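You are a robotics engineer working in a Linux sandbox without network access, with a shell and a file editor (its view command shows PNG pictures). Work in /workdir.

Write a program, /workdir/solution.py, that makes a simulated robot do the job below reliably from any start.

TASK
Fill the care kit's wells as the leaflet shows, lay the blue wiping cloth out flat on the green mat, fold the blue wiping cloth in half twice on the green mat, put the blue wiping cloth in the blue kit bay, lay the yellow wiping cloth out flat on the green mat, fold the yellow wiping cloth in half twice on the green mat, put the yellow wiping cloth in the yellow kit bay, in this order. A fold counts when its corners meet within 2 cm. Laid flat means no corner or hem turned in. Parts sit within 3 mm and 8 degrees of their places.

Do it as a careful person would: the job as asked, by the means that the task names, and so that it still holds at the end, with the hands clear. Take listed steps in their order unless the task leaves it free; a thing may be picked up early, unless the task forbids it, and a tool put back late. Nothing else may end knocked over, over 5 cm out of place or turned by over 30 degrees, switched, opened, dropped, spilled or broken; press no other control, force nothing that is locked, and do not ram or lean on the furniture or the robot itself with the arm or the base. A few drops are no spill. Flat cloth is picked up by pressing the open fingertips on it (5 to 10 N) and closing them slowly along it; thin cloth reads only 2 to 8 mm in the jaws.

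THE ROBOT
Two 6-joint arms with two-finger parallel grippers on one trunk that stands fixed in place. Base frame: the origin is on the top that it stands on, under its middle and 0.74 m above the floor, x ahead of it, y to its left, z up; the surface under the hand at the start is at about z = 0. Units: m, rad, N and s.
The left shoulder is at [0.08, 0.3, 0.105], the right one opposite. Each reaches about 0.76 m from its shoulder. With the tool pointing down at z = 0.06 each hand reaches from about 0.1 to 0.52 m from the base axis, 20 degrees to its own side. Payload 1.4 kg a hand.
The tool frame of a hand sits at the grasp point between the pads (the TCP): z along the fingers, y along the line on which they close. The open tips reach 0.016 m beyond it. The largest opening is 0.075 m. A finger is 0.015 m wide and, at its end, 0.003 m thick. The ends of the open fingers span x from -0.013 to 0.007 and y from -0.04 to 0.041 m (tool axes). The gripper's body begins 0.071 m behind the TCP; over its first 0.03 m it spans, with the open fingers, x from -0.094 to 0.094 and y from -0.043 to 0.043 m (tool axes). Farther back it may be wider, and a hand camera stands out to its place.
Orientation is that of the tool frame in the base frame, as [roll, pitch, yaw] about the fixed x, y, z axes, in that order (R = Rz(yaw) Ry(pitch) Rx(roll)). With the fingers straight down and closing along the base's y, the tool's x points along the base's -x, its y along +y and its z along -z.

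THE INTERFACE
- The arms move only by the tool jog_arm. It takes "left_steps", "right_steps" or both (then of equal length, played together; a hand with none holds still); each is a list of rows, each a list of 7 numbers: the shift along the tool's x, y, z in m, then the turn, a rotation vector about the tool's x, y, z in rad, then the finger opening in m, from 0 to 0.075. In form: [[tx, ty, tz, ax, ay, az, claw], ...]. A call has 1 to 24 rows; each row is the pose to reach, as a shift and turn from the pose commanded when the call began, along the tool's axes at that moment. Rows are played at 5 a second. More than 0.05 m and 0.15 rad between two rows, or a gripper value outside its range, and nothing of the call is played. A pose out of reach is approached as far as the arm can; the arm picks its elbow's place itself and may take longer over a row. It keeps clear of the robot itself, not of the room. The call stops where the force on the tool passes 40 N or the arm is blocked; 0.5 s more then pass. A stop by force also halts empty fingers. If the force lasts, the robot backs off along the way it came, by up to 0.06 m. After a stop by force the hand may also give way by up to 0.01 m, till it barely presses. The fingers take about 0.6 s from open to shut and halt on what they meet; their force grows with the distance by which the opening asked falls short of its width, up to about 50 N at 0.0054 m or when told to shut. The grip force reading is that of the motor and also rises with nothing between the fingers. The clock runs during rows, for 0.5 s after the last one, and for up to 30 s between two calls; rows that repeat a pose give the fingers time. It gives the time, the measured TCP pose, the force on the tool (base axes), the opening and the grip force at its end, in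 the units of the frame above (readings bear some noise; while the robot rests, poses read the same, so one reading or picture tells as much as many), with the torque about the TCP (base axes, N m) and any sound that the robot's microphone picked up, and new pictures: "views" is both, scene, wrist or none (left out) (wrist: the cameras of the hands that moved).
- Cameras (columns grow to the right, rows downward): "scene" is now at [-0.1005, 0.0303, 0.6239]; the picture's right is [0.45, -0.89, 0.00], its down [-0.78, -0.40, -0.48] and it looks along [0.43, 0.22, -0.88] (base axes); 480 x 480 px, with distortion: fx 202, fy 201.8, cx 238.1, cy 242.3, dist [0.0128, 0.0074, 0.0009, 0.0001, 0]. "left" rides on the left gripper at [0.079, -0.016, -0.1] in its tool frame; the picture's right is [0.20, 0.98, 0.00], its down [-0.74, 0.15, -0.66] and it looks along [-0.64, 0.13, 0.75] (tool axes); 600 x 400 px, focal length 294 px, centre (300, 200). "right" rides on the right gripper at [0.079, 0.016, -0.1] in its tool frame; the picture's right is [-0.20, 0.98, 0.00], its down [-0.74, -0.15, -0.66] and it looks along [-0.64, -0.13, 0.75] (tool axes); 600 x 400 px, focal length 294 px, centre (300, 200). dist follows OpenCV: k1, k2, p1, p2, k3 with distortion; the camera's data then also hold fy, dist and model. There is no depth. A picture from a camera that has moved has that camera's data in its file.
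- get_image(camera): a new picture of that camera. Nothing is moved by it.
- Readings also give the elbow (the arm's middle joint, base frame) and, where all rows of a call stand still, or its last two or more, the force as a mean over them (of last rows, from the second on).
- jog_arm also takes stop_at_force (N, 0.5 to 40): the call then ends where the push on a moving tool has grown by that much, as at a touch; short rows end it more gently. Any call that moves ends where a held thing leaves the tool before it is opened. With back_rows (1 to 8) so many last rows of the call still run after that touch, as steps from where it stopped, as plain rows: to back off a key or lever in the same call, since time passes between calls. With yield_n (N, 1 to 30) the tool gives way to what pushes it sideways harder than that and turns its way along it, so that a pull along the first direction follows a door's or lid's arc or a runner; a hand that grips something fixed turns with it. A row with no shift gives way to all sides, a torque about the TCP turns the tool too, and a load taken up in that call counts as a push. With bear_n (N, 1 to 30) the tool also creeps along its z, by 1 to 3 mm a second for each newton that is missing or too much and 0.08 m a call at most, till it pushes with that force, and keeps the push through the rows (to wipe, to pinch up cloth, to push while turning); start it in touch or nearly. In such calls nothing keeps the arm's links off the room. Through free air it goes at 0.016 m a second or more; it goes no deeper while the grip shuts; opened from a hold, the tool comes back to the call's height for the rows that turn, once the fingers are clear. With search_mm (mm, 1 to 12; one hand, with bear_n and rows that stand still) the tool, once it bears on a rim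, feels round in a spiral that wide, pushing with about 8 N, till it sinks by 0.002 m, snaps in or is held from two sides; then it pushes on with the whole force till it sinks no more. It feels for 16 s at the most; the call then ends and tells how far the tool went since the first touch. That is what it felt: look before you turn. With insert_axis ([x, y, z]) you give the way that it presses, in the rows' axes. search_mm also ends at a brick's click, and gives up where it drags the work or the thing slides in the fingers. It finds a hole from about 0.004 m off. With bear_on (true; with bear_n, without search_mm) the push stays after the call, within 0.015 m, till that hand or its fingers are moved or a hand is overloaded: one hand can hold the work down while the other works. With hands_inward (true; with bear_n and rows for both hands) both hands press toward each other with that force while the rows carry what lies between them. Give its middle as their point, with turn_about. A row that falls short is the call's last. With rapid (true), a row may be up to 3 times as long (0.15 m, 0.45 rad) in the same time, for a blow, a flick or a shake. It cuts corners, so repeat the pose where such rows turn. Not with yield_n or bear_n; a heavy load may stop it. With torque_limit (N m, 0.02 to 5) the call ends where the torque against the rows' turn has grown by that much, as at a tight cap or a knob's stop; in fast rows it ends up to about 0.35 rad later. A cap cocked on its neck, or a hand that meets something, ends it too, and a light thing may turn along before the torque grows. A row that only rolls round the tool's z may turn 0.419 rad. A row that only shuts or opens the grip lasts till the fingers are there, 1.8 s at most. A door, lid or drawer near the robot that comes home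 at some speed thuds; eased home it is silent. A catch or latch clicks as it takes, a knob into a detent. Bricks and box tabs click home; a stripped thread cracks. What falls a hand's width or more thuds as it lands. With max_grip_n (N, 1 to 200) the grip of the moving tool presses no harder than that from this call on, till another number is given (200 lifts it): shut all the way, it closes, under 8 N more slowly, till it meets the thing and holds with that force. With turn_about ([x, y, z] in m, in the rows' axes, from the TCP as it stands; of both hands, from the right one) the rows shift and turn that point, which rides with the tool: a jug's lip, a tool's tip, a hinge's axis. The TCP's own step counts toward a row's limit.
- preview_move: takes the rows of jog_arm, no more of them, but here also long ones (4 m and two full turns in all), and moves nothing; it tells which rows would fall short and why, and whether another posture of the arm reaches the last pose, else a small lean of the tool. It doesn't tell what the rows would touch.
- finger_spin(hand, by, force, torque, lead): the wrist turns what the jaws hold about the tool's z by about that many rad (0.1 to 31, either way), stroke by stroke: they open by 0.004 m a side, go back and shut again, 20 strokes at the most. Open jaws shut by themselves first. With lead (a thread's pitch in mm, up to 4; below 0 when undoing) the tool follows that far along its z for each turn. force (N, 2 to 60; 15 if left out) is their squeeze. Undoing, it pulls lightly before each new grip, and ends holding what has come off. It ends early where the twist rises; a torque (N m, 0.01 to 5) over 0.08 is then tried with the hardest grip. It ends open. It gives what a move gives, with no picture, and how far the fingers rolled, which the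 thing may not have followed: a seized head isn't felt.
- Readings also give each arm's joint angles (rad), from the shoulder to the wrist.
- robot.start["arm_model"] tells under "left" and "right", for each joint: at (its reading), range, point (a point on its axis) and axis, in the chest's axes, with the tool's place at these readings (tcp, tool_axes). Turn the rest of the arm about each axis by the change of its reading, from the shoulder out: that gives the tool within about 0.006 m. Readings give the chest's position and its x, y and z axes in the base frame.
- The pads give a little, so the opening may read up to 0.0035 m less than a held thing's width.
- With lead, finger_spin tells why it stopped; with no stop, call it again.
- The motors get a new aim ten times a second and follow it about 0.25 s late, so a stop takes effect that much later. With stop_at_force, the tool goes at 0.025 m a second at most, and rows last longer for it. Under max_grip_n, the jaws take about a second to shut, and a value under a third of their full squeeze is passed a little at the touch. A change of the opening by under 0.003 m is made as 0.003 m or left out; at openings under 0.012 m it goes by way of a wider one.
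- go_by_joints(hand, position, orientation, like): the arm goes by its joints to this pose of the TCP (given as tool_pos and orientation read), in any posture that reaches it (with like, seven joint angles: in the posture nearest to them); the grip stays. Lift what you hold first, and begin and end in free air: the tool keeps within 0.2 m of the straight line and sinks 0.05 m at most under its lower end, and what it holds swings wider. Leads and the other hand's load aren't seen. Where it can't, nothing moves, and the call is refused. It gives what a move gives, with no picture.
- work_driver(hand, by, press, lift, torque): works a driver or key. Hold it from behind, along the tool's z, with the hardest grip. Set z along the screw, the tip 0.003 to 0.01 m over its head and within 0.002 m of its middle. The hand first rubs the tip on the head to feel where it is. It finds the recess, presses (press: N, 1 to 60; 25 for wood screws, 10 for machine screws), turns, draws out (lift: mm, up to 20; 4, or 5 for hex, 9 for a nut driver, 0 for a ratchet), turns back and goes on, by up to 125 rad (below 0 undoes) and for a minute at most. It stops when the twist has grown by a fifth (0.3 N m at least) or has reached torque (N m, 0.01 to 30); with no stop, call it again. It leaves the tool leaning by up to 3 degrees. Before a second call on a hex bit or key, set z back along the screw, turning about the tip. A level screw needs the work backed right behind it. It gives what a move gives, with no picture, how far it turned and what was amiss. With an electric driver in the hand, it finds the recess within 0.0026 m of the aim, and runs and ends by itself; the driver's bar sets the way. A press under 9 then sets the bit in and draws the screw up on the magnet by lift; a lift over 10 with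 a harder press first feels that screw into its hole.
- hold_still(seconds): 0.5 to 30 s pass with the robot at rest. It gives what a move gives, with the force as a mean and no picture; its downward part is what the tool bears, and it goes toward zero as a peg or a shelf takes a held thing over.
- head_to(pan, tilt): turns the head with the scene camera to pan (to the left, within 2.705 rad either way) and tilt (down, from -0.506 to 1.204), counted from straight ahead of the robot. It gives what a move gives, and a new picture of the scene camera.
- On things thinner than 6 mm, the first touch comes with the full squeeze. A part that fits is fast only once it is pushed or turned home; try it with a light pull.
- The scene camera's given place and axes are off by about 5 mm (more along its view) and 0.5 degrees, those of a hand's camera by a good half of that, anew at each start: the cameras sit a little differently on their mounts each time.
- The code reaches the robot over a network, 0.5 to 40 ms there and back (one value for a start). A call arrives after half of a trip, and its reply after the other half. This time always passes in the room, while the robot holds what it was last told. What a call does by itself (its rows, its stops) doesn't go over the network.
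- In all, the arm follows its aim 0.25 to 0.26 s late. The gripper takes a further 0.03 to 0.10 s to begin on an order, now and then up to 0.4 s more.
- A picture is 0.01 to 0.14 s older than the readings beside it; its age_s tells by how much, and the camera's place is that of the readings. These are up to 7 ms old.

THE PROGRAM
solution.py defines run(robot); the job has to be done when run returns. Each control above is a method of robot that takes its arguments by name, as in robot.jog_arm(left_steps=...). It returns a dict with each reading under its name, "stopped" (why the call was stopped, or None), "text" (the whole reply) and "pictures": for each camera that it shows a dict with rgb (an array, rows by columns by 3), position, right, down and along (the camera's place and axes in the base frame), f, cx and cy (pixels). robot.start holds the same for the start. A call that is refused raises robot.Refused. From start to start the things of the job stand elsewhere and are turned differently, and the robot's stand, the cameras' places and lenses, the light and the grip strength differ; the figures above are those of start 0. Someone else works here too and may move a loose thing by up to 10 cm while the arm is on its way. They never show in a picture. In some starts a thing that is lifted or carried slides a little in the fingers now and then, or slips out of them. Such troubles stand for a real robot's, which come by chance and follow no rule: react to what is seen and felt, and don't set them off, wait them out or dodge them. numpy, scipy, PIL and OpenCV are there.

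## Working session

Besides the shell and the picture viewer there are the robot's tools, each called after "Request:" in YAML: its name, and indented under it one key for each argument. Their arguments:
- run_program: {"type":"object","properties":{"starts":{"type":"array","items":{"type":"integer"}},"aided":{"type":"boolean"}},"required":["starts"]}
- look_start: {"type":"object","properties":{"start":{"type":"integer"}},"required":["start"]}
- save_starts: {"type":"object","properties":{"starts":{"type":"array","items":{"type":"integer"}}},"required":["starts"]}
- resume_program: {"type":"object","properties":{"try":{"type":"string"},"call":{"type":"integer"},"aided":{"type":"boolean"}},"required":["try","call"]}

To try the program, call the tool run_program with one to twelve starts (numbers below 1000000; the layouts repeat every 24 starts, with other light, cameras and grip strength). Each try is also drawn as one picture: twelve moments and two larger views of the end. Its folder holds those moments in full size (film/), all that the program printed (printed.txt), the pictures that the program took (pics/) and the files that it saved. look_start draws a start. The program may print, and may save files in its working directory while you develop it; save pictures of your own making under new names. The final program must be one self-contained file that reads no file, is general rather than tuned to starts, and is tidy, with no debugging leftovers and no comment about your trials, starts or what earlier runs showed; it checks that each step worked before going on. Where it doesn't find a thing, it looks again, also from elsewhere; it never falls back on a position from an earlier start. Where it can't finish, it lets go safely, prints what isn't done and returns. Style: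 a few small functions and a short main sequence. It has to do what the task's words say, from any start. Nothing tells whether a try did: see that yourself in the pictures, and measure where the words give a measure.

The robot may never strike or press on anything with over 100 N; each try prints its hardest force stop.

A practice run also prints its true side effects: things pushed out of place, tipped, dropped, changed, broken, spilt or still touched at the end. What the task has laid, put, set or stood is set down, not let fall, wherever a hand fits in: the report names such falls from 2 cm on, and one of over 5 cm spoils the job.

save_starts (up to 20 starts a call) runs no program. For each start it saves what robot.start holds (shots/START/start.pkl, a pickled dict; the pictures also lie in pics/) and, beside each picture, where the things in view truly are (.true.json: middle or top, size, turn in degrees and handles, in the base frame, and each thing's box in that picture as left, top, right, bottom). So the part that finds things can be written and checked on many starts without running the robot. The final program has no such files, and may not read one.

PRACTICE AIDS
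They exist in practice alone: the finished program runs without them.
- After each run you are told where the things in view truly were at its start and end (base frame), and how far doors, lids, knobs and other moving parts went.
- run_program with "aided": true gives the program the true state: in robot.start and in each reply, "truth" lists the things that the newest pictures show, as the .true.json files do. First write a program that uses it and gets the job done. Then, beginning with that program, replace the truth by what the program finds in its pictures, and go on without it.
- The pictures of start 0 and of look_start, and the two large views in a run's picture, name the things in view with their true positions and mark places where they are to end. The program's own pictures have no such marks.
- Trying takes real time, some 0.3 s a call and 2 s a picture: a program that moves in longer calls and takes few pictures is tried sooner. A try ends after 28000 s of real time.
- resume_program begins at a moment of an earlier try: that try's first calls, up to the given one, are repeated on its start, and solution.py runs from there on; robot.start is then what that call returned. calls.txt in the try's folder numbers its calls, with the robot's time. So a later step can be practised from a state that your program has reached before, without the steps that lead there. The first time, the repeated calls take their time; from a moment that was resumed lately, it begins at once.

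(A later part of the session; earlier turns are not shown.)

```bash
cd /workdir && cat src/core.py
```

```text
"""Fills the care kit's wells, then spreads, folds and stows the two wiping cloths."""
import contextlib
import itertools
from collections import namedtuple

import cv2
import numpy as np
from scipy import ndimage
from scipy.interpolate import CubicHermiteSpline
from scipy.spatial import KDTree
from scipy.spatial.transform import Rotation

UP = np.array([0.0, 0.0, 1.0])
OPEN = 0.075
TIP = np.array([-0.003, 0.0, 0.016])
MAT_HALF, MAT_TOP = 0.185, 0.002
HEAD_POLE = np.array([-0.02, 0.0, 0.0])

# The tray's frame lies midway between its bays: x towards the blue bay, y towards the wells.
TRAY_BOX, TRAY_TOP, TRAY_FLOOR = (-0.196, 0.196, -0.0985, 0.1825), 0.024, 0.0045
BAY_HALF, PAD_HALF, WELL_ROW, WELL_PLAY = 0.095, 0.091, 0.142, 0.0008
HIDDEN, SHADE, BLACK, WHITE, RED, ORANGE, YELLOW, GREEN, DEEP_GREEN, BLUE, PURPLE = range(11)
BAY_X = {BLUE: 0.097, YELLOW: -0.097}

# The parts in the leaflet's order. A band is (foot, top, half length, half width, colour).
Part = namedtuple("Part", "name well_x round grip_z bands")
PARTS = (
    Part("cleaner bottle", -0.1627, True, 0.058, ((0, .033, .021, .021, BLUE), (.033, .074, .021, .021, WHITE),
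                                                  (.074, .082, .021, .021, BLUE), (.094, .110, .011, .011, WHITE))),
    Part("defoamer bottle", -0.1038, True, 0.040, ((0, .023, .016, .016, ORANGE), (.023, .054, .016, .016, WHITE),
                                                   (.054, .061, .016, .016, ORANGE), (.070, .085, .010, .010, BLACK))),
    Part("test strip tube", -0.0528, True, 0.050, ((0, .029, .013, .013, YELLOW), (.029, .056, .013, .013, WHITE),
                                                   (.056, .062, .013, .013, YELLOW), (.062, .074, .014, .014, WHITE))),
    Part("grease pot", 0.0063, True, 0.022, ((0, .033, .023, .023, WHITE), (.033, .044, .024, .024, RED))),
    Part("drain stopper", 0.0712, True, 0.022, ((0, .027, .018, .018, BLACK), (.027, .040, .0203, .0203, BLACK))),
    Part("fuse case", 0.1242, False, 0.024, ((0, .036, .022, .011, PURPLE), (.036, .046, .023, .012, PURPLE))),
    Part("hand brush", 0.1722, False, 0.019, ((0, .028, .028, .015, DEEP_GREEN), (.028, .044, .025, .012, WHITE))),
)


class Trouble(Exception):
    """A step did not come out as it should."""


# ---------------------------------------------------------------- geometry

def frame(shift=(0, 0, 0), turn=(0, 0, 0)):
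    """Homogeneous transforms from shifts and rotation vectors; both may be stacks."""
    shift, turn = np.broadcast_arrays(np.asarray(shift, float), np.asarray(turn, float))
    out = np.zeros(shift.shape[:-1] + (4, 4))
    out[..., :3, :3] = Rotation.from_rotvec(turn.reshape(-1, 3).copy()).as_matrix().reshape(turn.shape + (3,))
    out[..., :3, 3], out[..., 3, 3] = shift, 1
    return out


def level(x, y, yaw=0.0, z=0.0):
    return frame((x, y, z), (0, 0, yaw))


def apply(pose, points):
    return np.asarray(points) @ np.swapaxes(pose[..., :3, :3], -1, -2) + (
        pose[..., :3, 3] if np.ndim(points) == 1 else pose[..., None, :3, 3])


def turn_of(pose):
    return Rotation.from_matrix(pose[..., :3, :3]).as_rotvec()


def raised(pose, by):
    return frame(UP * by) @ pose


def heading(vector):
    return np.arctan2(vector[..., 1], vector[..., 0])


def ahead(yaw):
    return np.stack([np.cos(yaw), np.sin(yaw), np.zeros_like(yaw)], -1)


def wrap(angle, period=2 * np.pi):
    return (angle + period / 2) % period - period / 2


def norm(vector):
    return np.linalg.norm(vector, axis=-1)


def unit(vector):
    return vector / (norm(vector)[..., None] + 1e-12)


def hand_pose(tip, yaw, tilt=0.0, cant=0.0):
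    """The tool with its fingertips at `tip` and its camera facing `yaw`. The fingers point that way by `tilt`,
    and to the right of it by `cant`."""
    yaw, tilt, cant = (np.asarray(angle, float)[..., None] for angle in (yaw, tilt, cant))
    return frame(tip, yaw * UP) @ frame(turn=cant * [-1, 0, 0]) @ frame(turn=(np.pi - tilt) * [0, 1, 0]) @ frame(-TIP)


def tip_of(pose):
    return apply(pose, TIP)


def between(first, last, count=8):
    """`count` poses on the straight way from `first` (left out) to `last`."""
    share = np.arange(1, count + 1)[:, None] / count
    step = np.linalg.inv(first) @ last
    return first @ frame(share * step[:3, 3], share * turn_of(step))


# ---------------------------------------------------------------- arms

class Arm:
    """One arm's kinematics, as read and as corrected by the errors that the pictures reveal."""
    JOINTS = [0, 1, 3, 4, 5, 6]
    STIFFNESS = np.array([80, 80, 80, 10, 10, 10])
    STRAIGHT_ELBOW = 0.24
    # Joint zeros, sag, backlash, the base's place and the camera's mount.
    ERROR_SPREAD = np.r_[.008, .012, .015, .03, .03, .03, [.015] * 3, [.05] * 3, [.002] * 6,
                         [.003] * 3, .006, .015, .004, [.003] * 3, [.005] * 3]

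    def __init__(self, side, start, errors):
        self.side, self.errors = side, errors
        model, chest = start["arm_model"][side], np.array(start["chest position"])
        self.at, self.limits, self.axes = (np.array(model[key])[self.JOINTS] for key in ("at", "range", "axis"))
        self.points = np.array(model["point"])[self.JOINTS] + chest
        self.tool = frame(model["tcp"] + chest, Rotation.from_matrix(np.transpose(model["tool_axes"])).as_rotvec())
        self.base = self.points[0] * [1, 1, 0]
        self.straighten()
        self.read(start)
        self.mount = np.linalg.inv(self.chain(self.q)[-1] @ self.tool) @ camera_pose(start["pictures"][side])
        self.command, self.goal, self.grip = self.q, self.q, OPEN

    def straighten(self):
        """Restates the model with the arm pointing ahead and the wrist in its plane, as `inverse` needs it."""
        straight = np.r_[0, self.at[1:4], self.limits[4].mean(), 0]
        links = self.chain(straight)
        self.points = np.array([apply(link, point) for link, point in zip(links, self.points)])
        self.axes = np.array([link[:3, :3] @ axis for link, axis in zip(links, self.axes)])
        self.at, self.tool = straight, links[-1] @ self.tool
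        self.wrist = self.points[5] + self.axes[5] * ((self.points[4] - self.points[5]) @ self.axes[5])

    def read(self, reply):
        self.q = np.array(reply[self.side + "_joint angles"])[self.JOINTS]
        self.width = reply[self.side + "_gripper_width"]

    def chain(self, q):
        turns = frame(self.points, (q - self.at)[..., None] * self.axes) @ frame(-self.points)
        return list(itertools.accumulate(np.moveaxis(turns, -3, 0), np.matmul))

    def inverse(self, pose):
        """Joint angles for poses as read; NaN where the arm is too short."""
        wrist = apply(pose @ np.linalg.inv(self.tool), self.wrist) - self.base
        swing = heading(wrist)
        rest = (np.linalg.inv(frame(turn=swing[..., None] * UP) @ self.tool) @ pose)[..., :3, :3]
        pitch = np.arctan2(rest[..., 0, 2], rest[..., 2, 2])
        yaw, roll = np.arcsin(-rest[..., 1, 2].clip(-1, 1)), np.arctan2(rest[..., 1, 0], rest[..., 1, 1])
        knots = (np.vstack([self.points[1:4], self.wrist]) - self.base) @ [1, 0, 1j]
        upper, fore, hand = np.diff(knots)
        span = norm(wrist[..., :2]) + 1j * wrist[..., 2] - hand * np.exp(-1j * pitch) - knots[0]
        with np.errstate(invalid="ignore"):
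            bend = np.arccos((abs(upper) ** 2 + abs(span) ** 2 - abs(fore) ** 2) / (2 * abs(upper) * abs(span)))
            elbow = abs(upper) * np.exp(1j * (np.angle(span) + bend))
            first, second = np.angle(upper / elbow), np.angle(fore / (span - elbow))
        signs = np.sign([self.axes[0, 2], 1, 1, 1, self.axes[4] @ self.tool[:3, 0], self.axes[5] @ self.tool[:3, 2]])
        return self.at + signs * np.stack([swing, first, second - first, pitch - second, yaw, roll], -1)

    def levers(self, q, spot, force):
        """The joints' torques that make this spot of the hand push with that force."""
        links = self.chain(q)
        return np.stack([np.cross(link[..., :3, :3] @ axis, apply(links[-1], spot) - apply(link, point)) @ force
                         for link, point, axis in zip(links, self.points, self.axes)], -1)

    def windup(self, force):
        """How far the soft joints have to be sent beyond their goal for the fingertips to push with this force."""
        return self.levers(self.goal, apply(self.tool, TIP), force) / self.STIFFNESS

    def true_pose(self, q, errors=None, lag=0.0):
        zero, sag, backlash, base, _ = np.split(self.errors if errors is None else errors, 5, -1)
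        levers = self.levers(q, self.wrist + 0.06 * self.tool[:3, 2], -UP)
        bent = self.chain(q + zero + sag * levers + backlash * np.tanh(lag / 0.002))[-1] @ self.tool
        return frame(self.base + base[..., :3], base[..., 3:]) @ frame(-self.base) @ bent

    def camera(self, errors):
        mount = frame(errors[..., 24:27], errors[..., 27:30])
        return self.true_pose(self.q, errors, self.command - self.q) @ self.mount @ mount

    @property
    def pose(self):
        """Where the tool truly is."""
        return self.true_pose(self.q, lag=self.command - self.q)

    @property
    def aim(self):
        """Where the tool was last sent."""
        return self.true_pose(self.goal)

    def solve(self, pose):
        """Joint angles that truly bring the tool to these poses."""
        q = self.inverse(pose)
        for _ in range(3):
            near = np.where(np.isnan(q), self.at, q)
            q = self.inverse(self.chain(near)[-1] @ self.tool @ np.linalg.inv(self.true_pose(near)) @ pose)
        return q

    def leeway(self, pose):
        """How far the hand stays from the arm's own base and from the head's pole at these poses."""
        spots = apply(pose, [self.mount[:3, 3], 0 * UP, *itertools.product((-0.09, 0.005), (-0.05, 0.05), [-0.07])])
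        from_base = (spots - self.base - UP * spots[..., 2:].clip(max=0.1)) * [1, 0.8, 1]
        return np.minimum(norm(from_base), norm((spots - HEAD_POLE)[..., :2])).min(-1) - 0.094

    def room(self, pose):
        """How far (about rad) the arm stays from its limits at these poses; below zero where they are out of reach."""
        q = self.solve(pose)
        ends = (np.minimum(q - self.limits[:, 0], self.limits[:, 1] - q) - [0, 0, .2, 0, .2, 0]).min(-1)
        return np.nan_to_num(np.min([ends, (q[..., 2] - self.STRAIGHT_ELBOW) / 5, 10 * self.leeway(pose)], 0), nan=-9.0)

    def unwound(self, pose, room):
        """These poses, turned about the fingers as far as the wrist's roll needs."""
        for _ in range(2):
            roll = self.inverse(pose)[..., 5]
            pose = pose @ frame(TIP, (roll.clip(*self.limits[5] + [room, -room]) - roll)[..., None]
                                * (self.axes[5] @ self.tool[:3, :3])) @ frame(-TIP)
        return pose

    def leaned(self, pose, room=0.04):
        """These poses, with the fingers leaning in or out about their tips as far as the joints need."""
        if (self.room(pose) >= room).all():
            return pose
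        tip = tip_of(pose)
        leans = np.multiply.outer(np.radians(sorted(range(-40, 100), key=abs)), unit(np.cross(tip - self.base, UP)))
        poses = self.unwound(frame(tip, leans) @ frame(-tip) @ pose, room + 0.07)
        rooms = self.room(poses).clip(max=room)
        if (beyond := rooms.max(0) < -0.1).any():
            raise Trouble(f"the {self.side} hand does not reach {tip[beyond][0].round(2)}")
        return np.take_along_axis(poses, (rooms - 0.03 * norm(leans)).argmax(0)[None, ..., None, None], 0)[0]

    def rows(self, path, grips):
        steps = np.linalg.inv(self.chain(self.command)[-1] @ self.tool) @ self.chain(path)[-1] @ self.tool
        return np.c_[steps[:, :3, 3], turn_of(steps), np.clip(grips, 0, OPEN)].tolist()


# ---------------------------------------------------------------- pictures

def camera_pose(picture):
    axes = np.transpose([picture["right"], picture["down"], picture["along"]])
    return frame(picture["position"], Rotation.from_matrix(axes).as_rotvec())


def colour_labels(rgb):
    hue, saturation, value = cv2.split(cv2.cvtColor(rgb / np.float32(255), cv2.COLOR_RGB2HSV))
    by_hue = np.array([RED, ORANGE, YELLOW, GREEN, BLUE, PURPLE, RED], np.uint8)
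    labels = by_hue[np.digitize(hue, [9, 33, 75, 180, 238, 310])]
    plain = (saturation < np.where(labels == BLUE, 0.42, 0.3)) | (saturation * value < np.where(labels == BLUE, .13, .08))
    labels[plain] = np.where(value[plain] < 0.43, BLACK, WHITE)
    if (green := labels == GREEN).sum() > 2000:
        vivid = saturation + 0.3 * (value / np.median(value[green]) - 1).clip(0)
        labels[green & (vivid > np.percentile(saturation[green], 30) + 0.15)] = DEEP_GREEN
    return labels


def finger_corners(width, side):
    """The corners of one finger in the tool's frame."""
    ends = (((-0.008, 0.002), 0.003, 0.016), ((-0.075, 0.010), 0.026, -0.062), ((-0.09, 0.008), 0.022, -0.085))
    return np.array([(x, side * (width / 2 + y), z) for xs, thick, z in ends for x in xs for y in (0, thick)])


class View:
    """A picture with its colours labelled and its camera's true pose."""

    def __init__(self, picture, arm=None):
        self.focal = np.array([picture["f"], picture.get("fy", picture["f"])])
        self.centre = np.array([picture["cx"], picture["cy"]]) - 0.5
        self.pose, rgb = camera_pose(picture), np.ascontiguousarray(picture["rgb"])
        if "dist" in picture:
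            matrix = np.vstack([np.c_[np.diag(self.focal), self.centre], [0, 0, 1]])
            rgb = cv2.undistort(rgb, matrix, np.array(picture["dist"], float))
        self.rgb = cv2.GaussianBlur(rgb.astype(np.float32), (0, 0), 0.7)
        self.labels = colour_labels(self.rgb)
        if arm:
            self.hide_hand(self.pose @ np.linalg.inv(arm.mount @ frame(arm.errors[24:27], arm.errors[27:])), arm.width)

    def hide_hand(self, tool, width):
        near = np.zeros(self.labels.shape, np.uint8)
        near[int(0.8 * len(near)):] = 1
        for side in (-1, 1):
            outline = self.project(apply(tool, finger_corners(width, side)))
            cv2.fillConvexPoly(near, cv2.convexHull(outline.astype(np.int32)), 1)
        dark = (self.labels == BLACK) & (cv2.dilate(near, np.ones((21, 21))) > 0)
        self.labels[dark | (cv2.erode(near, np.ones((13, 13))) > 0)] = HIDDEN

    @property
    def eye(self):
        return self.pose[:3, 3]

    def project(self, points, pose=None):
        local = apply(np.linalg.inv(self.pose if pose is None else pose), points)
        return (local[..., :2] / np.maximum(local[..., 2:], 1e-4) * self.focal + self.centre).clip(-9999, 9999)

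    def ground(self, pixels, height):
        """Where the rays through these pixels meet the level `height`."""
        flat = (np.asarray(pixels, float) - self.centre) / self.focal
        rays = np.concatenate([flat, np.ones_like(flat[..., :1])], -1) @ self.pose[:3, :3].T
        return self.eye + rays * (height - self.eye[2]) / np.minimum(rays[..., 2:], -1e-3)
< truncated lines 305-310 >
...DEN)

    def edges(self, points, tangents, outward, colours, reach):
        """Seeks each model point's edge within `reach` pixels. SHADE stands for an edge that is darker inside.

        Gives which edges were found, their pixels and their normals."""
        pixels = self.project(points)
        normals = unit((self.project(points + 1e-4 * tangents) - pixels) @ [[0, 1], [-1, 0]])
        normals *= np.sign(((self.project(points + 1e-4 * outward) - pixels) * normals).sum(1))[:, None]
        offsets = np.arange(-np.ceil(reach) - 3, np.ceil(reach) + 3.1, 0.5)
        track = (pixels[:, None] + normals[:, None] * offsets[:, None]).astype(np.float32)
        rgb, labels = cv2.remap(self.rgb, track, None, cv2.INTER_LINEAR), self.label_at(track)
        change, inner, outer, own = rgb[:, 7:-5] - rgb[:, 5:-7], labels[:, :-12], labels[:, 12:], colours[:, None]
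        strength = np.where(own == SHADE, change.mean(2), np.abs(change) @ [0.3, 0.5, 0.2])
        beside = np.where(own == GREEN, outer < YELLOW, (outer != own) | (own == DEEP_GREEN))
        fits = np.where(own == SHADE, np.maximum(inner, outer) <= WHITE, (inner == own) & beside)
        fits &= (np.minimum(inner, outer) != HIDDEN) & (strength >= ndimage.maximum_filter1d(strength, 3).clip(4))
        best = np.where(fits, strength, 0)[:, 1:-1].argmax(1) + 1
        every = np.arange(len(points))
        before, peak, after = (strength[every, best + k] for k in (-1, 0, 1))
        offset = offsets[best + 6] + 0.25 * (before - after) / np.minimum(before - 2 * peak + after, -1e-6)
        found = fits[every, best]
        return found, (pixels + normals * offset[:, None])[found], normals[found]


def robust_step(slopes, misses, stiffness, drift, reach):
    """A change of parameters that removes the pixel misses, held back by a prior and deaf to outliers."""
    step = np.zeros(len(drift))
    for scale in reach * np.array([1, 0.5, 0.25, 0.15, 0.15]):
        weights = 1 / (1 + ((misses + slopes @ step) / scale) ** 2) ** 2 / max(1, reach / 4) ** 2
        certainty = stiffness + slopes.T @ (slopes * weights[:, None])
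        step = -np.linalg.solve(certainty, slopes.T @ (weights * misses) + stiffness @ drift)
    return step, certainty


def box_outline(left, right, near, far, count):
    """Points on a rectangle's sides, clear of its corners, and their outward directions."""
    outward = np.repeat(ahead(np.arange(4) * np.pi / 2).round(), count, 0)
    square = outward + np.cross(UP, outward) * np.tile(np.linspace(-0.85, 0.85, count), 4)[:, None]
    return square * [(right - left) / 2, (far - near) / 2, 0] + [(left + right) / 2, (near + far) / 2, 0], outward


def mat_edges(eye):
    points, outward = box_outline(-MAT_HALF, MAT_HALF, -MAT_HALF, MAT_HALF, 40)
    points[:, 2] = np.where(((eye - points) * outward).sum(1) < 0, MAT_TOP, 0)
    return points, outward, np.full(len(points), GREEN)


def tray_edges(eye):
    points, outward = box_outline(*TRAY_BOX, 30)
    points[:, 2] = np.where(((eye - points) * outward).sum(1) < 0, TRAY_TOP, 0)
    edges = [(points, outward, SHADE)]
    for colour, x in BAY_X.items():
        points, outward = box_outline(x - PAD_HALF, x + PAD_HALF, -PAD_HALF, PAD_HALF, 16)
        seen = ((eye - points) * outward).sum(1) < 0.1 * eye[2]
        edges.append((points[seen] + UP * TRAY_FLOOR, outward[seen], colour))
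    for part in PARTS:
        along, across = np.add(part.bands[0][2:4], WELL_PLAY)
        ring = ahead(np.arange(20) * np.pi / 10)
        points, outward = (ring * along, ring) if part.round else box_outline(-across, across, -along, along, 5)
        edges.append((points + [part.well_x, WELL_ROW, TRAY_TOP], outward, SHADE))
    points, outward, colours = zip(*edges)
    return np.vstack(points), np.vstack(outward), np.repeat(colours, [len(group) for group in points])


# ---------------------------------------------------------------- the robot at its table

class Rig:
    """Moves the arms and takes pictures. Each picture of the mat or the tray refines one joint estimate of
    their places and of the arms' and cameras' errors."""
    LEFT, RIGHT, SCENE, MAT, TRAY, SHOT = (slice(a, b) for a, b in itertools.pairwise((0, 30, 60, 66, 69, 72, 78)))
    SPREAD = np.r_[Arm.ERROR_SPREAD, Arm.ERROR_SPREAD, .006, .006, .012, [.01] * 3, [.02, .02, .06] * 2,
                   [.0007] * 3, [.003] * 3]

    def __init__(self, robot):
        self.robot = robot
        self.state, self.doubt = np.zeros(len(self.SPREAD)), np.diag(self.SPREAD ** 2)
        self.left = Arm("left", robot.start, self.state[self.LEFT])
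        self.right = Arm("right", robot.start, self.state[self.RIGHT])
        self.arms = (self.left, self.right)

    @property
    def mat(self):
        return level(*self.state[self.MAT])

    @property
    def tray(self):
        return level(*self.state[self.TRAY])

    def snap(self, arm=None):
        name = arm.side if arm else "scene"
        return View(self.robot.get_image(camera=name)["pictures"][name], arm)

    def look(self, arm=None):
        return self.register(self.snap(arm), arm)

    def register(self, view, arm):
        """Fits the edges of the mat and the tray to the view, and gives it back with its true pose."""
        given = view.pose

        def camera(state):
            scene, shot = state[..., self.SCENE], state[..., self.SHOT]
            pose = (arm.camera(state[..., self.LEFT if arm is self.left else self.RIGHT]) if arm
                    else given @ frame(scene[..., :3], scene[..., 3:]))
            return pose @ frame(shot[..., :3], shot[..., 3:])

        self.state[self.SHOT] = self.doubt[self.SHOT] = self.doubt[:, self.SHOT] = 0
        self.doubt[self.SHOT, self.SHOT] = np.diag(self.SPREAD[self.SHOT] ** 2)
        prior, stiffness = self.state.copy(), np.linalg.inv(self.doubt)
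        for reach in (32, 16, 8, 4, 3, 2.5):
            states = self.state + 1e-6 * np.eye(len(prior) + 1, len(prior), -1)
            cameras = camera(states)
            view.pose = cameras[0]
            misses = np.hstack([self.edge_misses(view, cameras, states[:, part], model, reach)
                                for part, model in ((self.MAT, mat_edges), (self.TRAY, tray_edges))])
            slopes = (misses[1:] - misses[0]).T / 1e-6
            expected = np.sqrt(((slopes @ self.doubt) * slopes).sum(1))
            likely = np.abs(misses[0] - slopes @ (self.state - prior)) < 3.5 * expected + 1
            step, certainty = robust_step(slopes[likely], misses[0, likely], stiffness, self.state - prior, reach)
            self.state += step
        self.doubt, view.pose = np.linalg.inv(certainty), camera(self.state)
        return view

    @staticmethod
    def edge_misses(view, cameras, places, model, reach):
        places = frame(places * [1, 1, 0], places * UP)
        local, outward, colours = model(apply(np.linalg.inv(places[0]), view.eye))
        if reach > 8:
            local, outward, colours = (values[colours != SHADE] for values in (local, outward, colours))
        outward = outward @ places[0, :3, :3].T
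        found, pixels, normals = view.edges(apply(places[0], local), np.cross(UP, outward), outward, colours, reach)
        return ((view.project(apply(places, local[found]), cameras) - pixels) * normals).sum(-1)

    def jog(self, **arguments):
        try:
            reply = self.robot.jog_arm(**arguments)
        except self.robot.Refused as refusal:
            raise Trouble(f"the robot refused a move: {refusal}") from refusal
        for arm in self.arms:
            arm.read(reply)
        return reply

    def rebase(self, arm):
        """Makes the measured pose the commanded one, after a move that the robot has cut short."""
        pose = arm.chain(arm.q)[-1] @ arm.tool
        with contextlib.suppress(self.robot.Refused):
            self.robot.go_by_joints(hand=arm.side, position=pose[:3, 3].tolist(),
                                    orientation=Rotation.from_matrix(pose[:3, :3]).as_euler("xyz").tolist())

    def play(self, paths, grips=None, trimmed=False, **options):
        """Plays joint paths, one for each arm that moves. `trimmed` keeps the correction that `settle` found."""
        count = len(next(iter(paths.values())))
        grips = {arm: np.broadcast_to((grips or {}).get(arm, arm.grip), count) for arm in paths}
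        trims = {arm: (arm.command - arm.goal) * trimmed for arm in paths}
        paths = {arm: np.clip(path, *(arm.limits + [0.005, -0.005]).T) for arm, path in paths.items()}
        for chunk in np.array_split(np.arange(count), -(-count // 24)):
            rows = {arm.side + "_steps": arm.rows(path[chunk] + trims[arm], grips[arm][chunk])
                    for arm, path in paths.items()}
            reply = self.jog(**rows, **options)
            short = "out of reach" in reply["text"]
            stopped = reply["stopped"] or short and "the robot cut a move short"
            for arm, path in paths.items():
                if short:
                    self.rebase(arm)
                arm.goal, arm.grip = arm.q if stopped else path[chunk[-1]], grips[arm][chunk[-1]]
                arm.command = arm.q if stopped else arm.goal + trims[arm]
            if stopped:
                raise Trouble(stopped)

    def follow(self, paths, speed=0.15, grips=None, rest=0, **options):
        """Plays finely spaced joint paths at this speed of the faster hand, then rests for so many rows."""
        if any(np.isnan(path).any() for path in paths.values()):
            raise Trouble("a move leads out of reach")
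        tools = np.array([arm.chain(path)[-1] @ arm.tool for arm, path in paths.items()])
        steps = np.linalg.inv(tools[:, :-1]) @ tools[:, 1:]
        turns = norm(turn_of(steps.reshape(-1, 4, 4))).reshape(len(paths), -1)
        clock = np.r_[0, np.cumsum(np.maximum(norm(steps[..., :3, 3]) * 5 / speed, turns / 0.13).max(0) + 1e-9)]
        ticks = np.r_[np.linspace(0, clock[-1], int(clock[-1]) + 2)[1:], [clock[-1]] * rest]
        self.play({arm: np.transpose([np.interp(ticks, clock, angles) for angles in path.T])
                   for arm, path in paths.items()}, grips, **options)

    def move(self, ways, room=0.01, **options):
        """Takes the hands in straight lines through their poses; they lean wherever the reach needs it."""
        poses = {arm: np.concatenate([*map(between, [arm.aim, *way], way)]) for arm, way in ways.items()}
        self.follow({arm: np.vstack([arm.goal, arm.solve(arm.leaned(way, room))]) for arm, way in poses.items()}, **options)

    def swing(self, poses, grips=None):
        """Takes each arm to its pose by turning the joints evenly; for free air."""
        self.follow({arm: np.linspace(arm.command, arm.solve(pose), 30) for arm, pose in poses.items()}, 0.23, grips, 1)

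    def set_grip(self, arm, widths, **options):
        self.play({arm: np.tile(arm.goal, (len(widths), 1))}, {arm: widths}, trimmed=True, **options)

    def press(self, arms, force):
        """Has the fingertips push with this force from where they are, until the next move that is not `trimmed`."""
        goals = {arm: arm.goal for arm in arms}
        self.play({arm: arm.goal + [arm.windup(force * UP / 2), arm.windup(force)] for arm in arms})
        for arm, goal in goals.items():
            arm.goal = goal

    def settle(self, arm):
        """Works the joints' friction and the load's sag off, until the fingertips are where they were sent."""
        goal, tip = arm.goal, tip_of(arm.aim)
        for _ in range(4):
            if norm(tip_of(arm.pose) - tip) < 0.0012:
                break
            self.play({arm: (arm.command + 0.7 * np.clip(goal - arm.q, -0.03, 0.03))[None]})
        arm.goal = goal

    def viewpoint(self, arm, eye, target):
        """A pose that shows `target` in the free part of the hand's picture, from `eye` or a little lower."""
        for drop in np.arange(0, 0.15, 0.02):
            place = np.asarray(eye) - UP * drop
            sight = unit(np.asarray(target) - place)
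            facing = Rotation.align_vectors([sight], [[0, -0.22, 1]])[0].as_rotvec()
            rolls = np.linspace(0, 2 * np.pi, 72, endpoint=False)[:, None] * sight
            poses = frame(place, rolls) @ frame(turn=facing) @ np.linalg.inv(arm.mount)
            poses = poses[arm.room(poses) > 0.04]
            if len(poses):
                return poses[np.abs(arm.solve(poses) - arm.goal).max(1).argmin()]
        raise Trouble(f"the {arm.side} camera cannot look at {np.round(target, 2)}")

    def look_from(self, arm, eye, target):
        self.swing({arm: self.viewpoint(arm, eye, target)}, {arm: OPEN})
        return self.look(arm)


def patches(view, colour, height):
    """The patches of one colour on the table, seen at that height, as (area, points), the largest first."""
    step = 0.004
    grid = np.stack(np.meshgrid(np.arange(0, 0.65, step), np.arange(-0.5, 0.95, step), [height]), -1)[:, :, 0]
    marks, count = ndimage.label(ndimage.binary_opening(view.label_at(view.project(grid)) == colour))
    found = [grid[marks == mark] for mark in range(1, count + 1)]
    return sorted(((len(points) * step ** 2, points) for points in found), key=lambda patch: -patch[0])


def find_square(view, colour, side, fill):
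    """The middle and the turn of a square patch of that colour and size, or None."""
    for area, points in patches(view, colour, MAT_TOP):
        middle, sides, angle = cv2.minAreaRect(points[:, :2].astype(np.float32))
        if np.abs(np.divide(sides, side) - 1).max() < 0.17 and area > fill * np.prod(sides):
            return np.r_[middle, wrap(np.radians(angle), np.pi / 2)]
    return None


def find_mat_and_tray(rig):
    """Finds both in the scene camera's picture, with the left arm turned out of its way."""
    rig.robot.head_to(pan=0.35, tilt=1.0)
    rig.move({arm: [arm.leaned(raised(arm.aim, 0.1))] for arm in rig.arms})
    squares = {}
    for swing in (-0.7, 0.9, -0.95, 0.5):
        rig.swing({rig.left: hand_pose(rig.left.base + 0.48 * ahead(swing) + 0.2 * UP, swing, 0.65)})
        view = rig.snap()
        for colour, side, fill in ((GREEN, 2 * MAT_HALF, 0.6), (BLUE, 2 * PAD_HALF, 0.7), (YELLOW, 2 * PAD_HALF, 0.7)):
            square = find_square(view, colour, side, fill)
            if square is not None:
                squares[colour] = square
        if len(squares) == 3 and abs(norm((squares[BLUE] - squares[YELLOW])[:2]) - 2 * BAY_X[BLUE]) < 0.03:
            rig.state[rig.MAT] = squares[GREEN]
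            rig.state[rig.TRAY] = *(squares[BLUE] + squares[YELLOW])[:2] / 2, heading(squares[BLUE] - squares[YELLOW])
            return rig.register(view, None)
    raise Trouble("the mat and the tray were not found")


def find_tray_again(rig):
    """Fits the tray anew from above, in case it has been pushed; gives the view."""
    rig.doubt[rig.TRAY, rig.TRAY] += np.diag(rig.SPREAD[rig.TRAY] ** 2)
    return rig.look_from(rig.left, apply(rig.tray, (0, -0.04, 0.34)), rig.tray[:3, 3])
```

```bash
cd /workdir && cat src/parts.py
```

```text
# ---------------------------------------------------------------- seeing the parts

STANDING_SPREAD = np.array([0.01, 0.01, 0.0003, 0.002, 0.002])
GRIPPED_SPREAD = np.array([0.002, 0.002, 0.0004, 0.012, 0.012, 0.004])
HELD_SPREAD = np.array([0.0006, 0.0005, 0.002, 0.006, 0.03, 0.02])
LIKE_ENOUGH = 0.6
# Where the camera is and where it looks to find the parts, in the mat's frame.
SURVEY = (((0, .16), (0, .02)), ((-.03, -.1), (-.03, .02)), ((.02, .02), (.13, 0)), ((-.05, -.1), (0, -.17)), ((0, .25), (0, .3)))


def band_sides(part, band, count):
    """A band as a prism: its corners at height zero, and the outward direction of the side after each."""
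    if part.round:
        angles = np.arange(count) * 2 * np.pi / count
        return ahead(angles) * band[2], ahead(angles + np.pi / count)
    corners = np.array([(1, -1, 0), (1, 1, 0), (-1, 1, 0), (-1, -1, 0)]) * [*band[2:4], 0]
    points = np.linspace(corners, np.roll(corners, -1, 0), count // 4, endpoint=False, axis=1)
    return points.reshape(-1, 3), np.repeat(ahead(np.arange(4) * np.pi / 2), count // 4, 0)


def likeness(view, part, poses):
    """How well the picture's colours match the part at each of these poses; 1 at best."""
    eyes = apply(np.linalg.inv(poses), view.eye)[:, None]
    matched, total, spill = 0, 0, 0
    for band in part.bands:
        ring, outward = band_sides(part, band, 12)
        ring = (ring + np.roll(ring, -1, 0)) / 2
        points = np.vstack([ring + UP * z for z in np.linspace(*band[:2], 7)[1::2]])
        normals = np.tile(outward, (3, 1)) * (band[1] - band[0]) * (band[2] + band[3]) / 3
        for end, sign in ((part.bands[0], -1), (part.bands[-1], 1)):
            if band is end:
                points = np.vstack([points, 0.8 * ring + UP * band[sign > 0]])
                normals = np.vstack([normals, np.tile(sign * UP * band[2] * band[3], (12, 1))])
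        labels = view.label_at(view.project(apply(poses, points)))
        weights = (unit(eyes - points) * normals).sum(-1).clip(0) * (0.5 if band[4] == WHITE else 1)
        matched += (weights * np.where(labels == HIDDEN, 0.4, labels == band[4])).sum(1)
        total += weights.sum(1)
        if band[4] != WHITE:
            sideways = unit(np.cross(eyes, UP))
            beside = sideways * ((sideways * ring).sum(-1).max(1)[:, None, None] + 0.007)
            around = np.hstack([side * beside + UP * z for side in (-1, 1) for z in np.linspace(*band[:2], 3)])
            labels = view.label_at(view.project(apply(poses, around)))
            spill = np.maximum(spill, (labels == band[4]).mean(1))
    return matched / total - 0.6 * spill


def part_edges(part, eye):
    """The part's outline and colour borders as seen from `eye`: points, tangents, outward directions, colours."""
    edges = []
    for index, band in enumerate(part.bands):
        corners, outward = band_sides(part, band, 48 if part.round else 24)
        middles, along = (corners + np.roll(corners, -1, 0)) / 2, np.cross(UP, outward)
        facing = ((eye - middles) * outward).sum(1) > 0
        found = [(point + UP * band[0], way, -UP) for point, way in zip(middles[facing], along[facing])]
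        if band is part.bands[-1]:
            found += [(point + UP * band[1], way, UP) for point, way in zip(middles[~facing], along[~facing])]
        found += [(corner + UP * z, UP, unit(corner)) for corner in corners[facing != np.roll(facing, 1)]
                  for z in np.arange(band[0] + 0.002, band[1] - 0.001, 0.0025)]
        points, tangents, directions = np.reshape(found, (-1, 3, 3)).swapaxes(0, 1)
        seen = np.ones(len(points), bool)
        for above in part.bands[index + 1:]:
            for z in np.linspace(*above[:2], 3):
                cut = (points + (eye - points) * (z - points[:, 2:]) / (eye[2] - points[:, 2:]))[:, :2] / above[2:4]
                seen &= (norm(cut) if part.round else np.abs(cut).max(1)) > 0.99
        edges.append((points[seen], tangents[seen], directions[seen], np.full(seen.sum(), band[4])))
    return [np.concatenate(values) for values in zip(*edges)]


def seek_edges(view, part, pose, reach):
    """The part's edge points, which of them the view shows within `reach` pixels, and where."""
    points, tangents, outward, colours = part_edges(part, apply(np.linalg.inv(pose), view.eye))
    return points, *view.edges(apply(pose, points), tangents @ pose[:3, :3].T, outward @ pose[:3, :3].T, colours, reach)


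def edge_share(view, part, pose):
    return seek_edges(view, part, pose, 1)[1].mean()


def fit_part(view, part, pose, pivot, spread):
    """Fits the part's edges, letting it shift and turn in the frame `pivot` by about `spread`."""
    twist, inside = np.zeros(6), np.linalg.inv(pivot) @ pose
    for reach in (8, 5, 3, 2):
        twists = twist + 1e-6 * np.eye(7, 6, -1)
        poses = pivot @ frame(twists[:, :3], twists[:, 3:]) @ inside
        points, found, pixels, normals = seek_edges(view, part, poses[0], reach)
        misses = ((view.project(apply(poses, points[found])) - pixels) * normals).sum(-1)
        twist += robust_step((misses[1:] - misses[0]).T / 1e-6, misses[0], np.diag(spread ** -2.0), twist, reach)[0]
    return pivot @ frame(twist[:3], twist[3:]) @ inside


def floor_height(rig, points):
    """The height of the table, the mat or the tray under these points."""
    on_mat = np.abs(apply(np.linalg.inv(rig.mat), points)[..., :2]).max(-1) < MAT_HALF
    x, y, _ = np.moveaxis(apply(np.linalg.inv(rig.tray), points), -1, 0)
    on_tray = (x > TRAY_BOX[0]) & (x < TRAY_BOX[1]) & (y > TRAY_BOX[2]) & (y < TRAY_BOX[3])
    in_bay = (np.abs(np.abs(x) - BAY_X[BLUE]) < BAY_HALF) & (np.abs(y) < BAY_HALF)
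    return np.select([in_bay, on_tray, on_mat], [TRAY_FLOOR, TRAY_TOP, MAT_TOP], 0.0)


def floor_grid(rig, centre, reach):
    """Places within `reach` of the pose `centre` where a part can rest."""
    steps = np.arange(-reach, reach, 0.004)
    spots = apply(centre, np.stack(np.meshgrid(steps, steps, [0.0]), -1).reshape(-1, 3))
    spots[:, 2] = floor_height(rig, spots)
    return spots[(spots[:, 2] < TRAY_TOP) & (norm(spots - rig.left.base) > 0.075)]


def spot_standing(rig, view, part, centre, reach, turned=True):
    """The likeness and the pose of the part where it best fits the view, within `reach` of the pose `centre`."""
    feet, key = floor_grid(rig, centre, reach), next(band for band in part.bands if band[4] != WHITE)
    front = feet + UP * np.mean(key[:2]) + key[3] * unit((view.eye - feet) * [1, 1, 0])
    feet = feet[view.label_at(view.project(front)) == key[4]]
    if not len(feet):
        return 0, None
    turns = heading(centre[:, 0]) + np.radians(np.arange(0, 180, 6) if turned and not part.round else [0])
    poses = frame(feet, turns[:, None, None] * UP).reshape(-1, 4, 4)
    pose = poses[(likeness(view, part, poses) + 0.15 * (poses[:, 2, 3] == MAT_TOP)).argmax()]
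    fit = fit_part(view, part, pose, pose, np.r_[STANDING_SPREAD, 0.2 if turned else 0.005])
    return likeness(view, part, fit[None])[0] - 0.1 * (pose[2, 3] != MAT_TOP), fit


def lid_first(view, part, pose):
    """The pose of a square case that lies flat, turned so that the dark seam of its lid is where it belongs."""
    middle = apply(pose, part.bands[-1][1] / 2 * UP)
    poses = frame(middle, np.arange(4)[:, None] * np.pi / 2 * UP) @ frame(-middle) @ pose
    across = apply(poses, np.outer(part.bands[0][1] + np.linspace(-0.007, 0.007, 15), UP)) + UP * part.bands[0][3]
    light = ndimage.map_coordinates(view.rgb.mean(2), np.moveaxis(view.project(across), -1, 0)[::-1], order=1)
    return poses[(ndimage.grey_closing(light, (1, 7)) - light)[:, 2:-2].max(1).argmax()]


def spot_fallen(rig, part, place):
    """The part's pose if views from three sides show that it lies on its side rather than stands at `place`, or None."""
    eyes = place[:3, 3] + 0.25 * UP + 0.09 * ahead(heading(place[:3, 3] - rig.left.base) + np.radians([100, 180, 260]))
    views = [rig.look_from(rig.left, eye, place[:3, 3]) for eye in eyes]
    spots, key = floor_grid(rig, place, 0.07), next(band for band in part.bands if band[4] != WHITE)
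    stands = [spot_standing(rig, view, part, place, 0.07)[1] for view in views]
    poses = [np.array([place, *(pose for pose in stands if pose is not None)])]
    for side in range(1 if part.round else 2):
        lying = frame((-np.mean(key[:2]), 0, key[2 + side]), (0, np.pi / 2, 0)) @ level(0, 0, side * np.pi / 2)
        seen = sum(view.label_at(view.project(spots + UP * key[2 + side])) == key[4] for view in views)
        poses.append(frame(spots[seen > 0], np.radians(np.arange(0, 360, 8))[:, None, None] * UP).reshape(-1, 4, 4) @ lying)
    poses = np.concatenate(poses)
    pose = poses[sum(likeness(view, part, poses) for view in views).argmax()]
    if pose[2, 2] > 0.5:
        return None
    return lid_first(views[1], part, pose) if part.bands[-1][4] == PURPLE else pose


def rise(rig, arm):
    """Draws the hand up and, where it is stretched far out, back."""
    out = (arm.aim[:3, 3] - arm.base) * [1, 1, 0]
    shift = UP * max(0, 0.17 - arm.aim[2, 3]) - unit(out) * max(0, norm(out) - 0.46)
    rig.move({arm: [frame(shift) @ arm.aim]}, 0.04, speed=0.2)


def survey(rig, wanted):
    """Looks over the mat, from one side after the other; gives the poses of those wanted parts that it sees.

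    The first one must be among them, even if it hardly looks like itself."""
    best = {part: (0.3 if part is wanted[0] else LIKE_ENOUGH, None) for part in wanted}
    for eye, target in SURVEY:
        view = rig.look_from(rig.left, apply(rig.mat, (*eye, 0.36)), apply(rig.mat, (*target, 0)))
        for part in wanted:
            best[part] = max(best[part], spot_standing(rig, view, part, rig.mat, MAT_HALF + 0.09), key=lambda seen: seen[0])
        if min(score for score, _ in best.values()) > 0.78:
            break
    if best[wanted[0]][1] is None:
        raise Trouble("it is not to be seen")
    return {part: pose for part, (_, pose) in best.items() if pose is not None}


# ---------------------------------------------------------------- filling the wells

ROOM_TO_SLIDE = 0.011


def hand_points(width):
    """Points on the fingers, the gripper's plate and the camera, in the tool's frame."""
    fingers = []
    for side in (-1, 1):
        tip, root, _ = finger_corners(width, side).reshape(3, 2, 2, 3)
        fingers.append(np.linspace(*np.linspace(tip, root, 9, axis=1), 6).reshape(-1, 3))
    plate = list(itertools.product(np.linspace(-0.094, 0.01, 7), np.linspace(-0.05, 0.05, 7), [-0.071]))
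    camera = list(itertools.product((0.06, 0.08, 0.1), np.linspace(-0.036, 0.036, 5), (-0.08, -0.1, -0.12)))
    return np.vstack([*fingers, plate, camera])


def clearance(poses, points, others):
    """The least distance, for each pose, between these points and the parts in `others`."""
    least = np.full(len(poses), 0.1)
    for part, place in others.items():
        if place is not None:
            local = apply(np.linalg.inv(place) @ poses, points)
            half, height = np.max(part.bands, 0)[2:4], part.bands[-1][1]
            aside = norm(local[..., :2]) - half[0] if part.round else (np.abs(local[..., :2]) - half).max(-1)
            least = np.minimum(least, np.maximum(aside, np.abs(local[..., 2] - height / 2) - height / 2).min(1))
    return least


def grip_width(part, hold):
    """The part's width between the jaws, given its pose in the tool's frame."""
    half = np.max(part.bands, 0)[2:4]
    return 2 * (half[0] if part.round else np.abs(hold[1, :2]) @ half)


def well_pose(rig, part):
    return rig.tray @ level(part.well_x, WELL_ROW, np.pi / 2, TRAY_FLOOR)


def rate_holds(rig, part, place, yaws, tilt, gap, others):
    """The best hand pose on the part at `place` among these yaws, with its merit (below zero: not usable)."""
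    arm, tip = rig.left, apply(place, UP * part.grip_z)
    poses = hand_pose(tip, yaws, tilt)
    hold = np.linalg.inv(poses[0]) @ place
    room = np.minimum(arm.room(poses), arm.room(raised(poses, 0.042)))
    free = clearance(poses, hand_points(min(grip_width(part, hold) + gap, OPEN)), others)
    sight = clearance(poses, np.linspace(arm.mount[:3, 3], hold[:3, 3]), others)
    twist = np.abs(wrap(yaws - heading(tip - arm.base)))
    merit = 2.4 + 40 * free.clip(max=0.012) + 10 * sight.clip(max=0.02) - 0.1 * twist
    merit += room.clip(max=0.3) + 8 * room.clip(max=0.075)
    merit[(room < 0.03) | (free < 0.001)] = -9
    return poses[merit.argmax()], merit.max()


def plan_carry(rig, part, place, goal, others):
    """The hand's poses to take the part at `place` and to set it at `goal`, or None."""
    plans = []
    for tilt in np.radians(np.arange(0, 45, 2)):
        ends = [rate_holds(rig, part, end, np.radians(np.arange(-130, 140, 10)) if part.round
                           else heading(end[None, :, 0]) + across, tilt, gap, others)
                for across in ([0] if part.round else [0, -np.pi / 2, np.pi])
                for end, gap in ((place, 0.022), (goal, 0.006))]
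        plans += [(take[1] + put[1] - 2 * tilt ** 2, take[0], put[0]) for take, put in zip(ends[::2], ends[1::2])]
    merit, take, put = max(plans, key=lambda plan: plan[0])
    return (take, put) if merit > 0 else None


def travel(rig, pose, others, load=np.zeros((0, 3)), grip=None):
    """Lifts the left hand as far as needed to clear the parts, swings it over the table and lowers it to the pose."""
    arm = rig.left
    points = np.vstack([hand_points(OPEN if grip else arm.width), load])
    for height in np.arange(0.04, 0.26, 0.01):
        ends = [arm.leaned(raised(end, max(0, height - tip_of(end)[2]))) for end in (arm.aim, pose)]
        way = arm.true_pose(np.linspace(*arm.solve(np.array(ends)), 40))
        way[:, 0, 3] = way[:, 0, 3].clip(max=max(*way[[0, -1], 0, 3], rig.mat[0, 3] + 0.07))
        if apply(way, points)[..., 2].min() > TRAY_TOP + 0.008 and clearance(way, points, others).min() > 0.012:
            break
    rig.move({arm: [ends[0], *way[4::5], pose]}, speed=0.15 if grip else 0.1, grips={arm: grip or arm.grip}, rest=2)


def take_part(rig, part, pose, place, others):
    """Grips the standing part; gives its pose in the tool's frame."""
    arm, width = rig.left, grip_width(part, np.linalg.inv(pose) @ place)
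    above = raised(pose, part.bands[-1][1] - part.grip_z + 0.012)
    travel(rig, above, {**others, part: place}, grip=min(width + 0.022, OPEN))
    score, seen = spot_standing(rig, rig.look(arm), part, place, 0.012, turned=False)
    if score < LIKE_ENOUGH or norm((seen - place)[:3, 3]) > 0.012:
        raise Trouble("it is no longer where it was seen")
    turn = 0 if part.round else wrap(heading(seen[:, 0]) - heading(place[:, 0]), np.pi)
    pose = frame(seen[:3, 3], UP * turn) @ frame(-place[:3, 3]) @ pose
    rig.move({arm: [raised(pose, 0.025), pose]}, speed=0.08)
    rig.settle(arm)
    rig.set_grip(arm, [width + 0.012, width + 0.006, width + 0.002, 0, 0])
    if abs(arm.width - width) > 0.007:
        raise Trouble(f"the jaws closed to {arm.width} m")
    view = rig.look(arm)
    tool = tool_in(view, arm)
    place = level(*seen[:2, 3], heading(place[:, 0]), place[2, 3])
    place = place @ level(0, 0, wrap(heading(tool[:, 1]) - heading(place[:, 0]), np.pi / 2))
    place = frame(tool[:3, 1] * (tool[:3, 1] @ (tool[:3, 3] - apply(place, UP * part.grip_z)))) @ place
    return np.linalg.inv(tool) @ fit_part(view, part, place, place, GRIPPED_SPREAD)


def tool_in(view, arm):
    """The tool's pose as the registered view of its camera gives it."""
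    return view.pose @ np.linalg.inv(arm.camera(arm.errors)) @ arm.pose


def holds_part(arm):
    return arm.grip == 0 and arm.width > 0.015


def spot_held(view, arm, part, hold):
    """The part's pose in the tool's frame: `hold`, unless the view shows that it has slid."""
    if not holds_part(arm):
        raise Trouble("it has slipped out of the fingers")
    tool = tool_in(view, arm)
    starts = [raised(tool, -drop) @ frame(turn=(0, pitch, 0)) @ hold
              for drop in np.arange(0, part.bands[-1][1] - part.grip_z, 0.005) for pitch in (0, -0.15, 0.15)]
    fits = np.array([fit_part(view, part, start, tool, HELD_SPREAD) for start in starts])
    scores = [edge_share(view, part, fit) for fit in fits] + likeness(view, part, fits)
    fit = fits[scores.argmax() if scores.max() > scores[0] + 0.17 else 0]
    ends = view.project(apply(np.array([fit, tool @ hold]), [0 * UP, part.bands[-1][1] * UP]))
    return hold if norm(ends[0] - ends[1]).max() < 4 else np.linalg.inv(tool) @ fit


def hand_for(part, goal, hold, like):
    """The tool's pose that brings the held part to `goal`, turned as near to the pose `like` as its shape allows."""
    spin = heading((like @ hold)[:, 0]) - heading(goal[:, 0])
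    return goal @ level(0, 0, spin if part.round else spin - wrap(spin, np.pi)) @ np.linalg.inv(hold)


def let_go(rig, part):
    """Opens the jaws and lifts them clear. A part that they hold in the air is first lowered on to what is under it."""
    arm, tip = rig.left, tip_of(rig.left.pose)
    drop = tip[2] - part.bands[-1][1] - floor_height(rig, tip)
    if holds_part(arm) and drop > 0:
        with contextlib.suppress(Trouble):
            rig.move({arm: [raised(arm.aim, -drop - 0.02)]}, speed=0.04)
    rig.follow({arm: np.linspace(arm.command, arm.q, 4)})
    rig.set_grip(arm, [arm.width + 0.008] * 2)
    rig.move({arm: [raised(arm.aim, by) for by in (0.03, part.bands[-1][1] - part.grip_z + 0.018)]}, speed=0.07)


def plan_standing_up(rig, part, place, others):
    """The hand's poses to take the fallen part at a slant and stand it on the mat, or else to lay it where that can be done."""
    arm, points, middle = rig.left, hand_points(OPEN), part.grip_z * UP
    grips = hand_pose(middle, *np.radians(np.mgrid[0:360:90, -90:91:5].reshape(2, -1))) @ frame(0.008 * UP)
    grips = grips[(np.abs((place @ grips)[:, 2, 1]) < 0.1) & ((place @ grips)[:, 2, 2] < -0.5)]
    x, y, turn = np.mgrid[-0.08:0.13:0.05, -0.12:0.13:0.06, 0:2 * np.pi:np.pi / 6].reshape(3, -1)
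    standing = rig.mat @ frame(np.c_[x, y, np.full_like(x, MAT_TOP)], np.outer(turn, UP))
    standing = standing[clearance(standing, [middle], others) > 0.06]
    lying = standing @ frame(-apply(place, middle) * [1, 1, 0] - floor_height(rig, place[:3, 3]) * UP) @ place

    def merit(poses):
        floor = (apply(poses, points)[..., 2] - floor_height(rig, apply(poses, points))).min(1)
        room = np.min([arm.room(poses), arm.room(raised(poses, 0.04)), 50 * floor, 10 * clearance(poses, points, others)], 0)
        return np.where(room > 0.03, room.clip(max=0.2) - poses[:, 2, 2], -9)

    handy = np.max([merit(lying @ grip) for grip in grips[np.abs(grips[:, 2, 2] + 0.7) < 0.03]], 0).clip(max=0)
    for goals, bonus in ((standing, 0), (lying, handy)):
        merits = merit(place @ grips)[:, None] + [merit(goals @ grip) for grip in grips] + bonus
        if (merits > 0).any():
            grip, goal = np.unravel_index(merits.argmax(), merits.shape)
            return place @ grips[grip], goals[goal] @ grips[grip]
    raise Trouble("there is no room to stand it up")


def stand_up(rig, part, place, others):
    arm, (take, put) = rig.left, plan_standing_up(rig, part, place, others)
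    rings = np.vstack([band_sides(part, band, 12)[0] + z * UP for band in part.bands for z in band[:2]])
    travel(rig, raised(take, 0.04), others, grip=OPEN)
    rig.move({arm: [take]}, speed=0.06)
    rig.set_grip(arm, [0.06, 0.05, 0.04, 0, 0])
    travel(rig, raised(put, 0.03), others, apply(np.linalg.inv(take) @ place, rings))
    rig.move({arm: [raised(put, -0.003)]}, speed=0.03)
    let_go(rig, part)


def insert(rig, part, hold, twist):
    """Lines the held part up over its well, feels round for the opening and sets it down; tells whether it is in."""
    arm, depth = rig.left, TRAY_TOP - TRAY_FLOOR
    pose = hand_for(part, well_pose(rig, part) @ level(0, 0, twist), hold, arm.pose)

    def sunk():
        return TRAY_TOP - (arm.pose @ hold)[2, 3]

    rig.move({arm: [raised(pose, depth + 0.003)]}, speed=0.04)
    rig.settle(arm)
    for aside in (0 * UP, *0.0025 * ahead(np.arange(6) * np.pi / 3)):
        rig.move({arm: frame(aside + np.outer((depth + 0.005, depth - 0.01), UP)) @ pose}, speed=0.03, trimmed=True)
        if sunk() > 0.0045:
            rig.move({arm: [raised(arm.pose, sunk() - depth - 0.003)]}, speed=0.03)
        if sunk() > 0.0105:
            break
    if sunk() > 0.0055 and holds_part(arm):
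        return True
    rig.move({arm: [raised(pose, depth + 0.015)]}, speed=0.04, rest=1)
    return False


def stow_part(rig, part, place, others):
    """Brings one part to its well, or else to a handier place on the mat; tells whether it is in the well."""
    arm, well = rig.left, well_pose(rig, part)
    if not part.round:
        view = rig.look_from(arm, apply(place, 0.24 * UP), place[:3, 3])
        place = fit_part(view, part, place, place, np.r_[STANDING_SPREAD, 0.2])
    for goal in (well, *(rig.mat @ level(x, y, 1.1, MAT_TOP) for y in (0.1, 0.03, -0.04) for x in (0.03, 0.1, -0.04))):
        if plan := plan_carry(rig, part, place, goal, others):
            break
    else:
        raise Trouble("there is no room to grip it")
    hold = take_part(rig, part, plan[0], place, others)
    foot = apply(hold, band_sides(part, part.bands[0], 12)[0] - ROOM_TO_SLIDE * UP)
    travel(rig, raised(hand_for(part, goal, hold, plan[1]), 0.028 + ROOM_TO_SLIDE), others, foot)
    if goal is well:
        for twist in (0, 0.04, -0.04):
            hold = spot_held(rig.look(arm), arm, part, hold)
            if insert(rig, part, hold, twist):
                let_go(rig, part)
                return True
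        goal = place
        travel(rig, raised(hand_for(part, goal, hold, plan[0]), 0.028 + ROOM_TO_SLIDE), others, foot)
    hold = spot_held(rig.look(arm), arm, part, hold)
    rig.move({arm: [raised(hand_for(part, goal, hold, arm.pose), -0.002)]}, speed=0.04)
    let_go(rig, part)
    return False


def fill_well(rig, part):
    """Puts the part in its well, after those before it. After a mishap it is sought anew, and stood up if it has fallen."""
    stowed, mishap = {other: well_pose(rig, other) for other in PARTS[:PARTS.index(part)]}, False
    for attempt in range(8):
        try:
            rise(rig, rig.left)
            if attempt:
                find_tray_again(rig)
            places = survey(rig, PARTS[len(stowed):])
            others = {**stowed, **{other: place for other, place in places.items() if other is not part}}
            if mishap and (fallen := spot_fallen(rig, part, places[part])) is not None:
                stand_up(rig, part, fallen, others)
            elif stow_part(rig, part, places[part], others):
                return
        except Trouble as trouble:
            print(f"Seeking the {part.name} again: {trouble}.")
            let_go(rig, part)
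            mishap = True
    raise Trouble("it would not go in")
```

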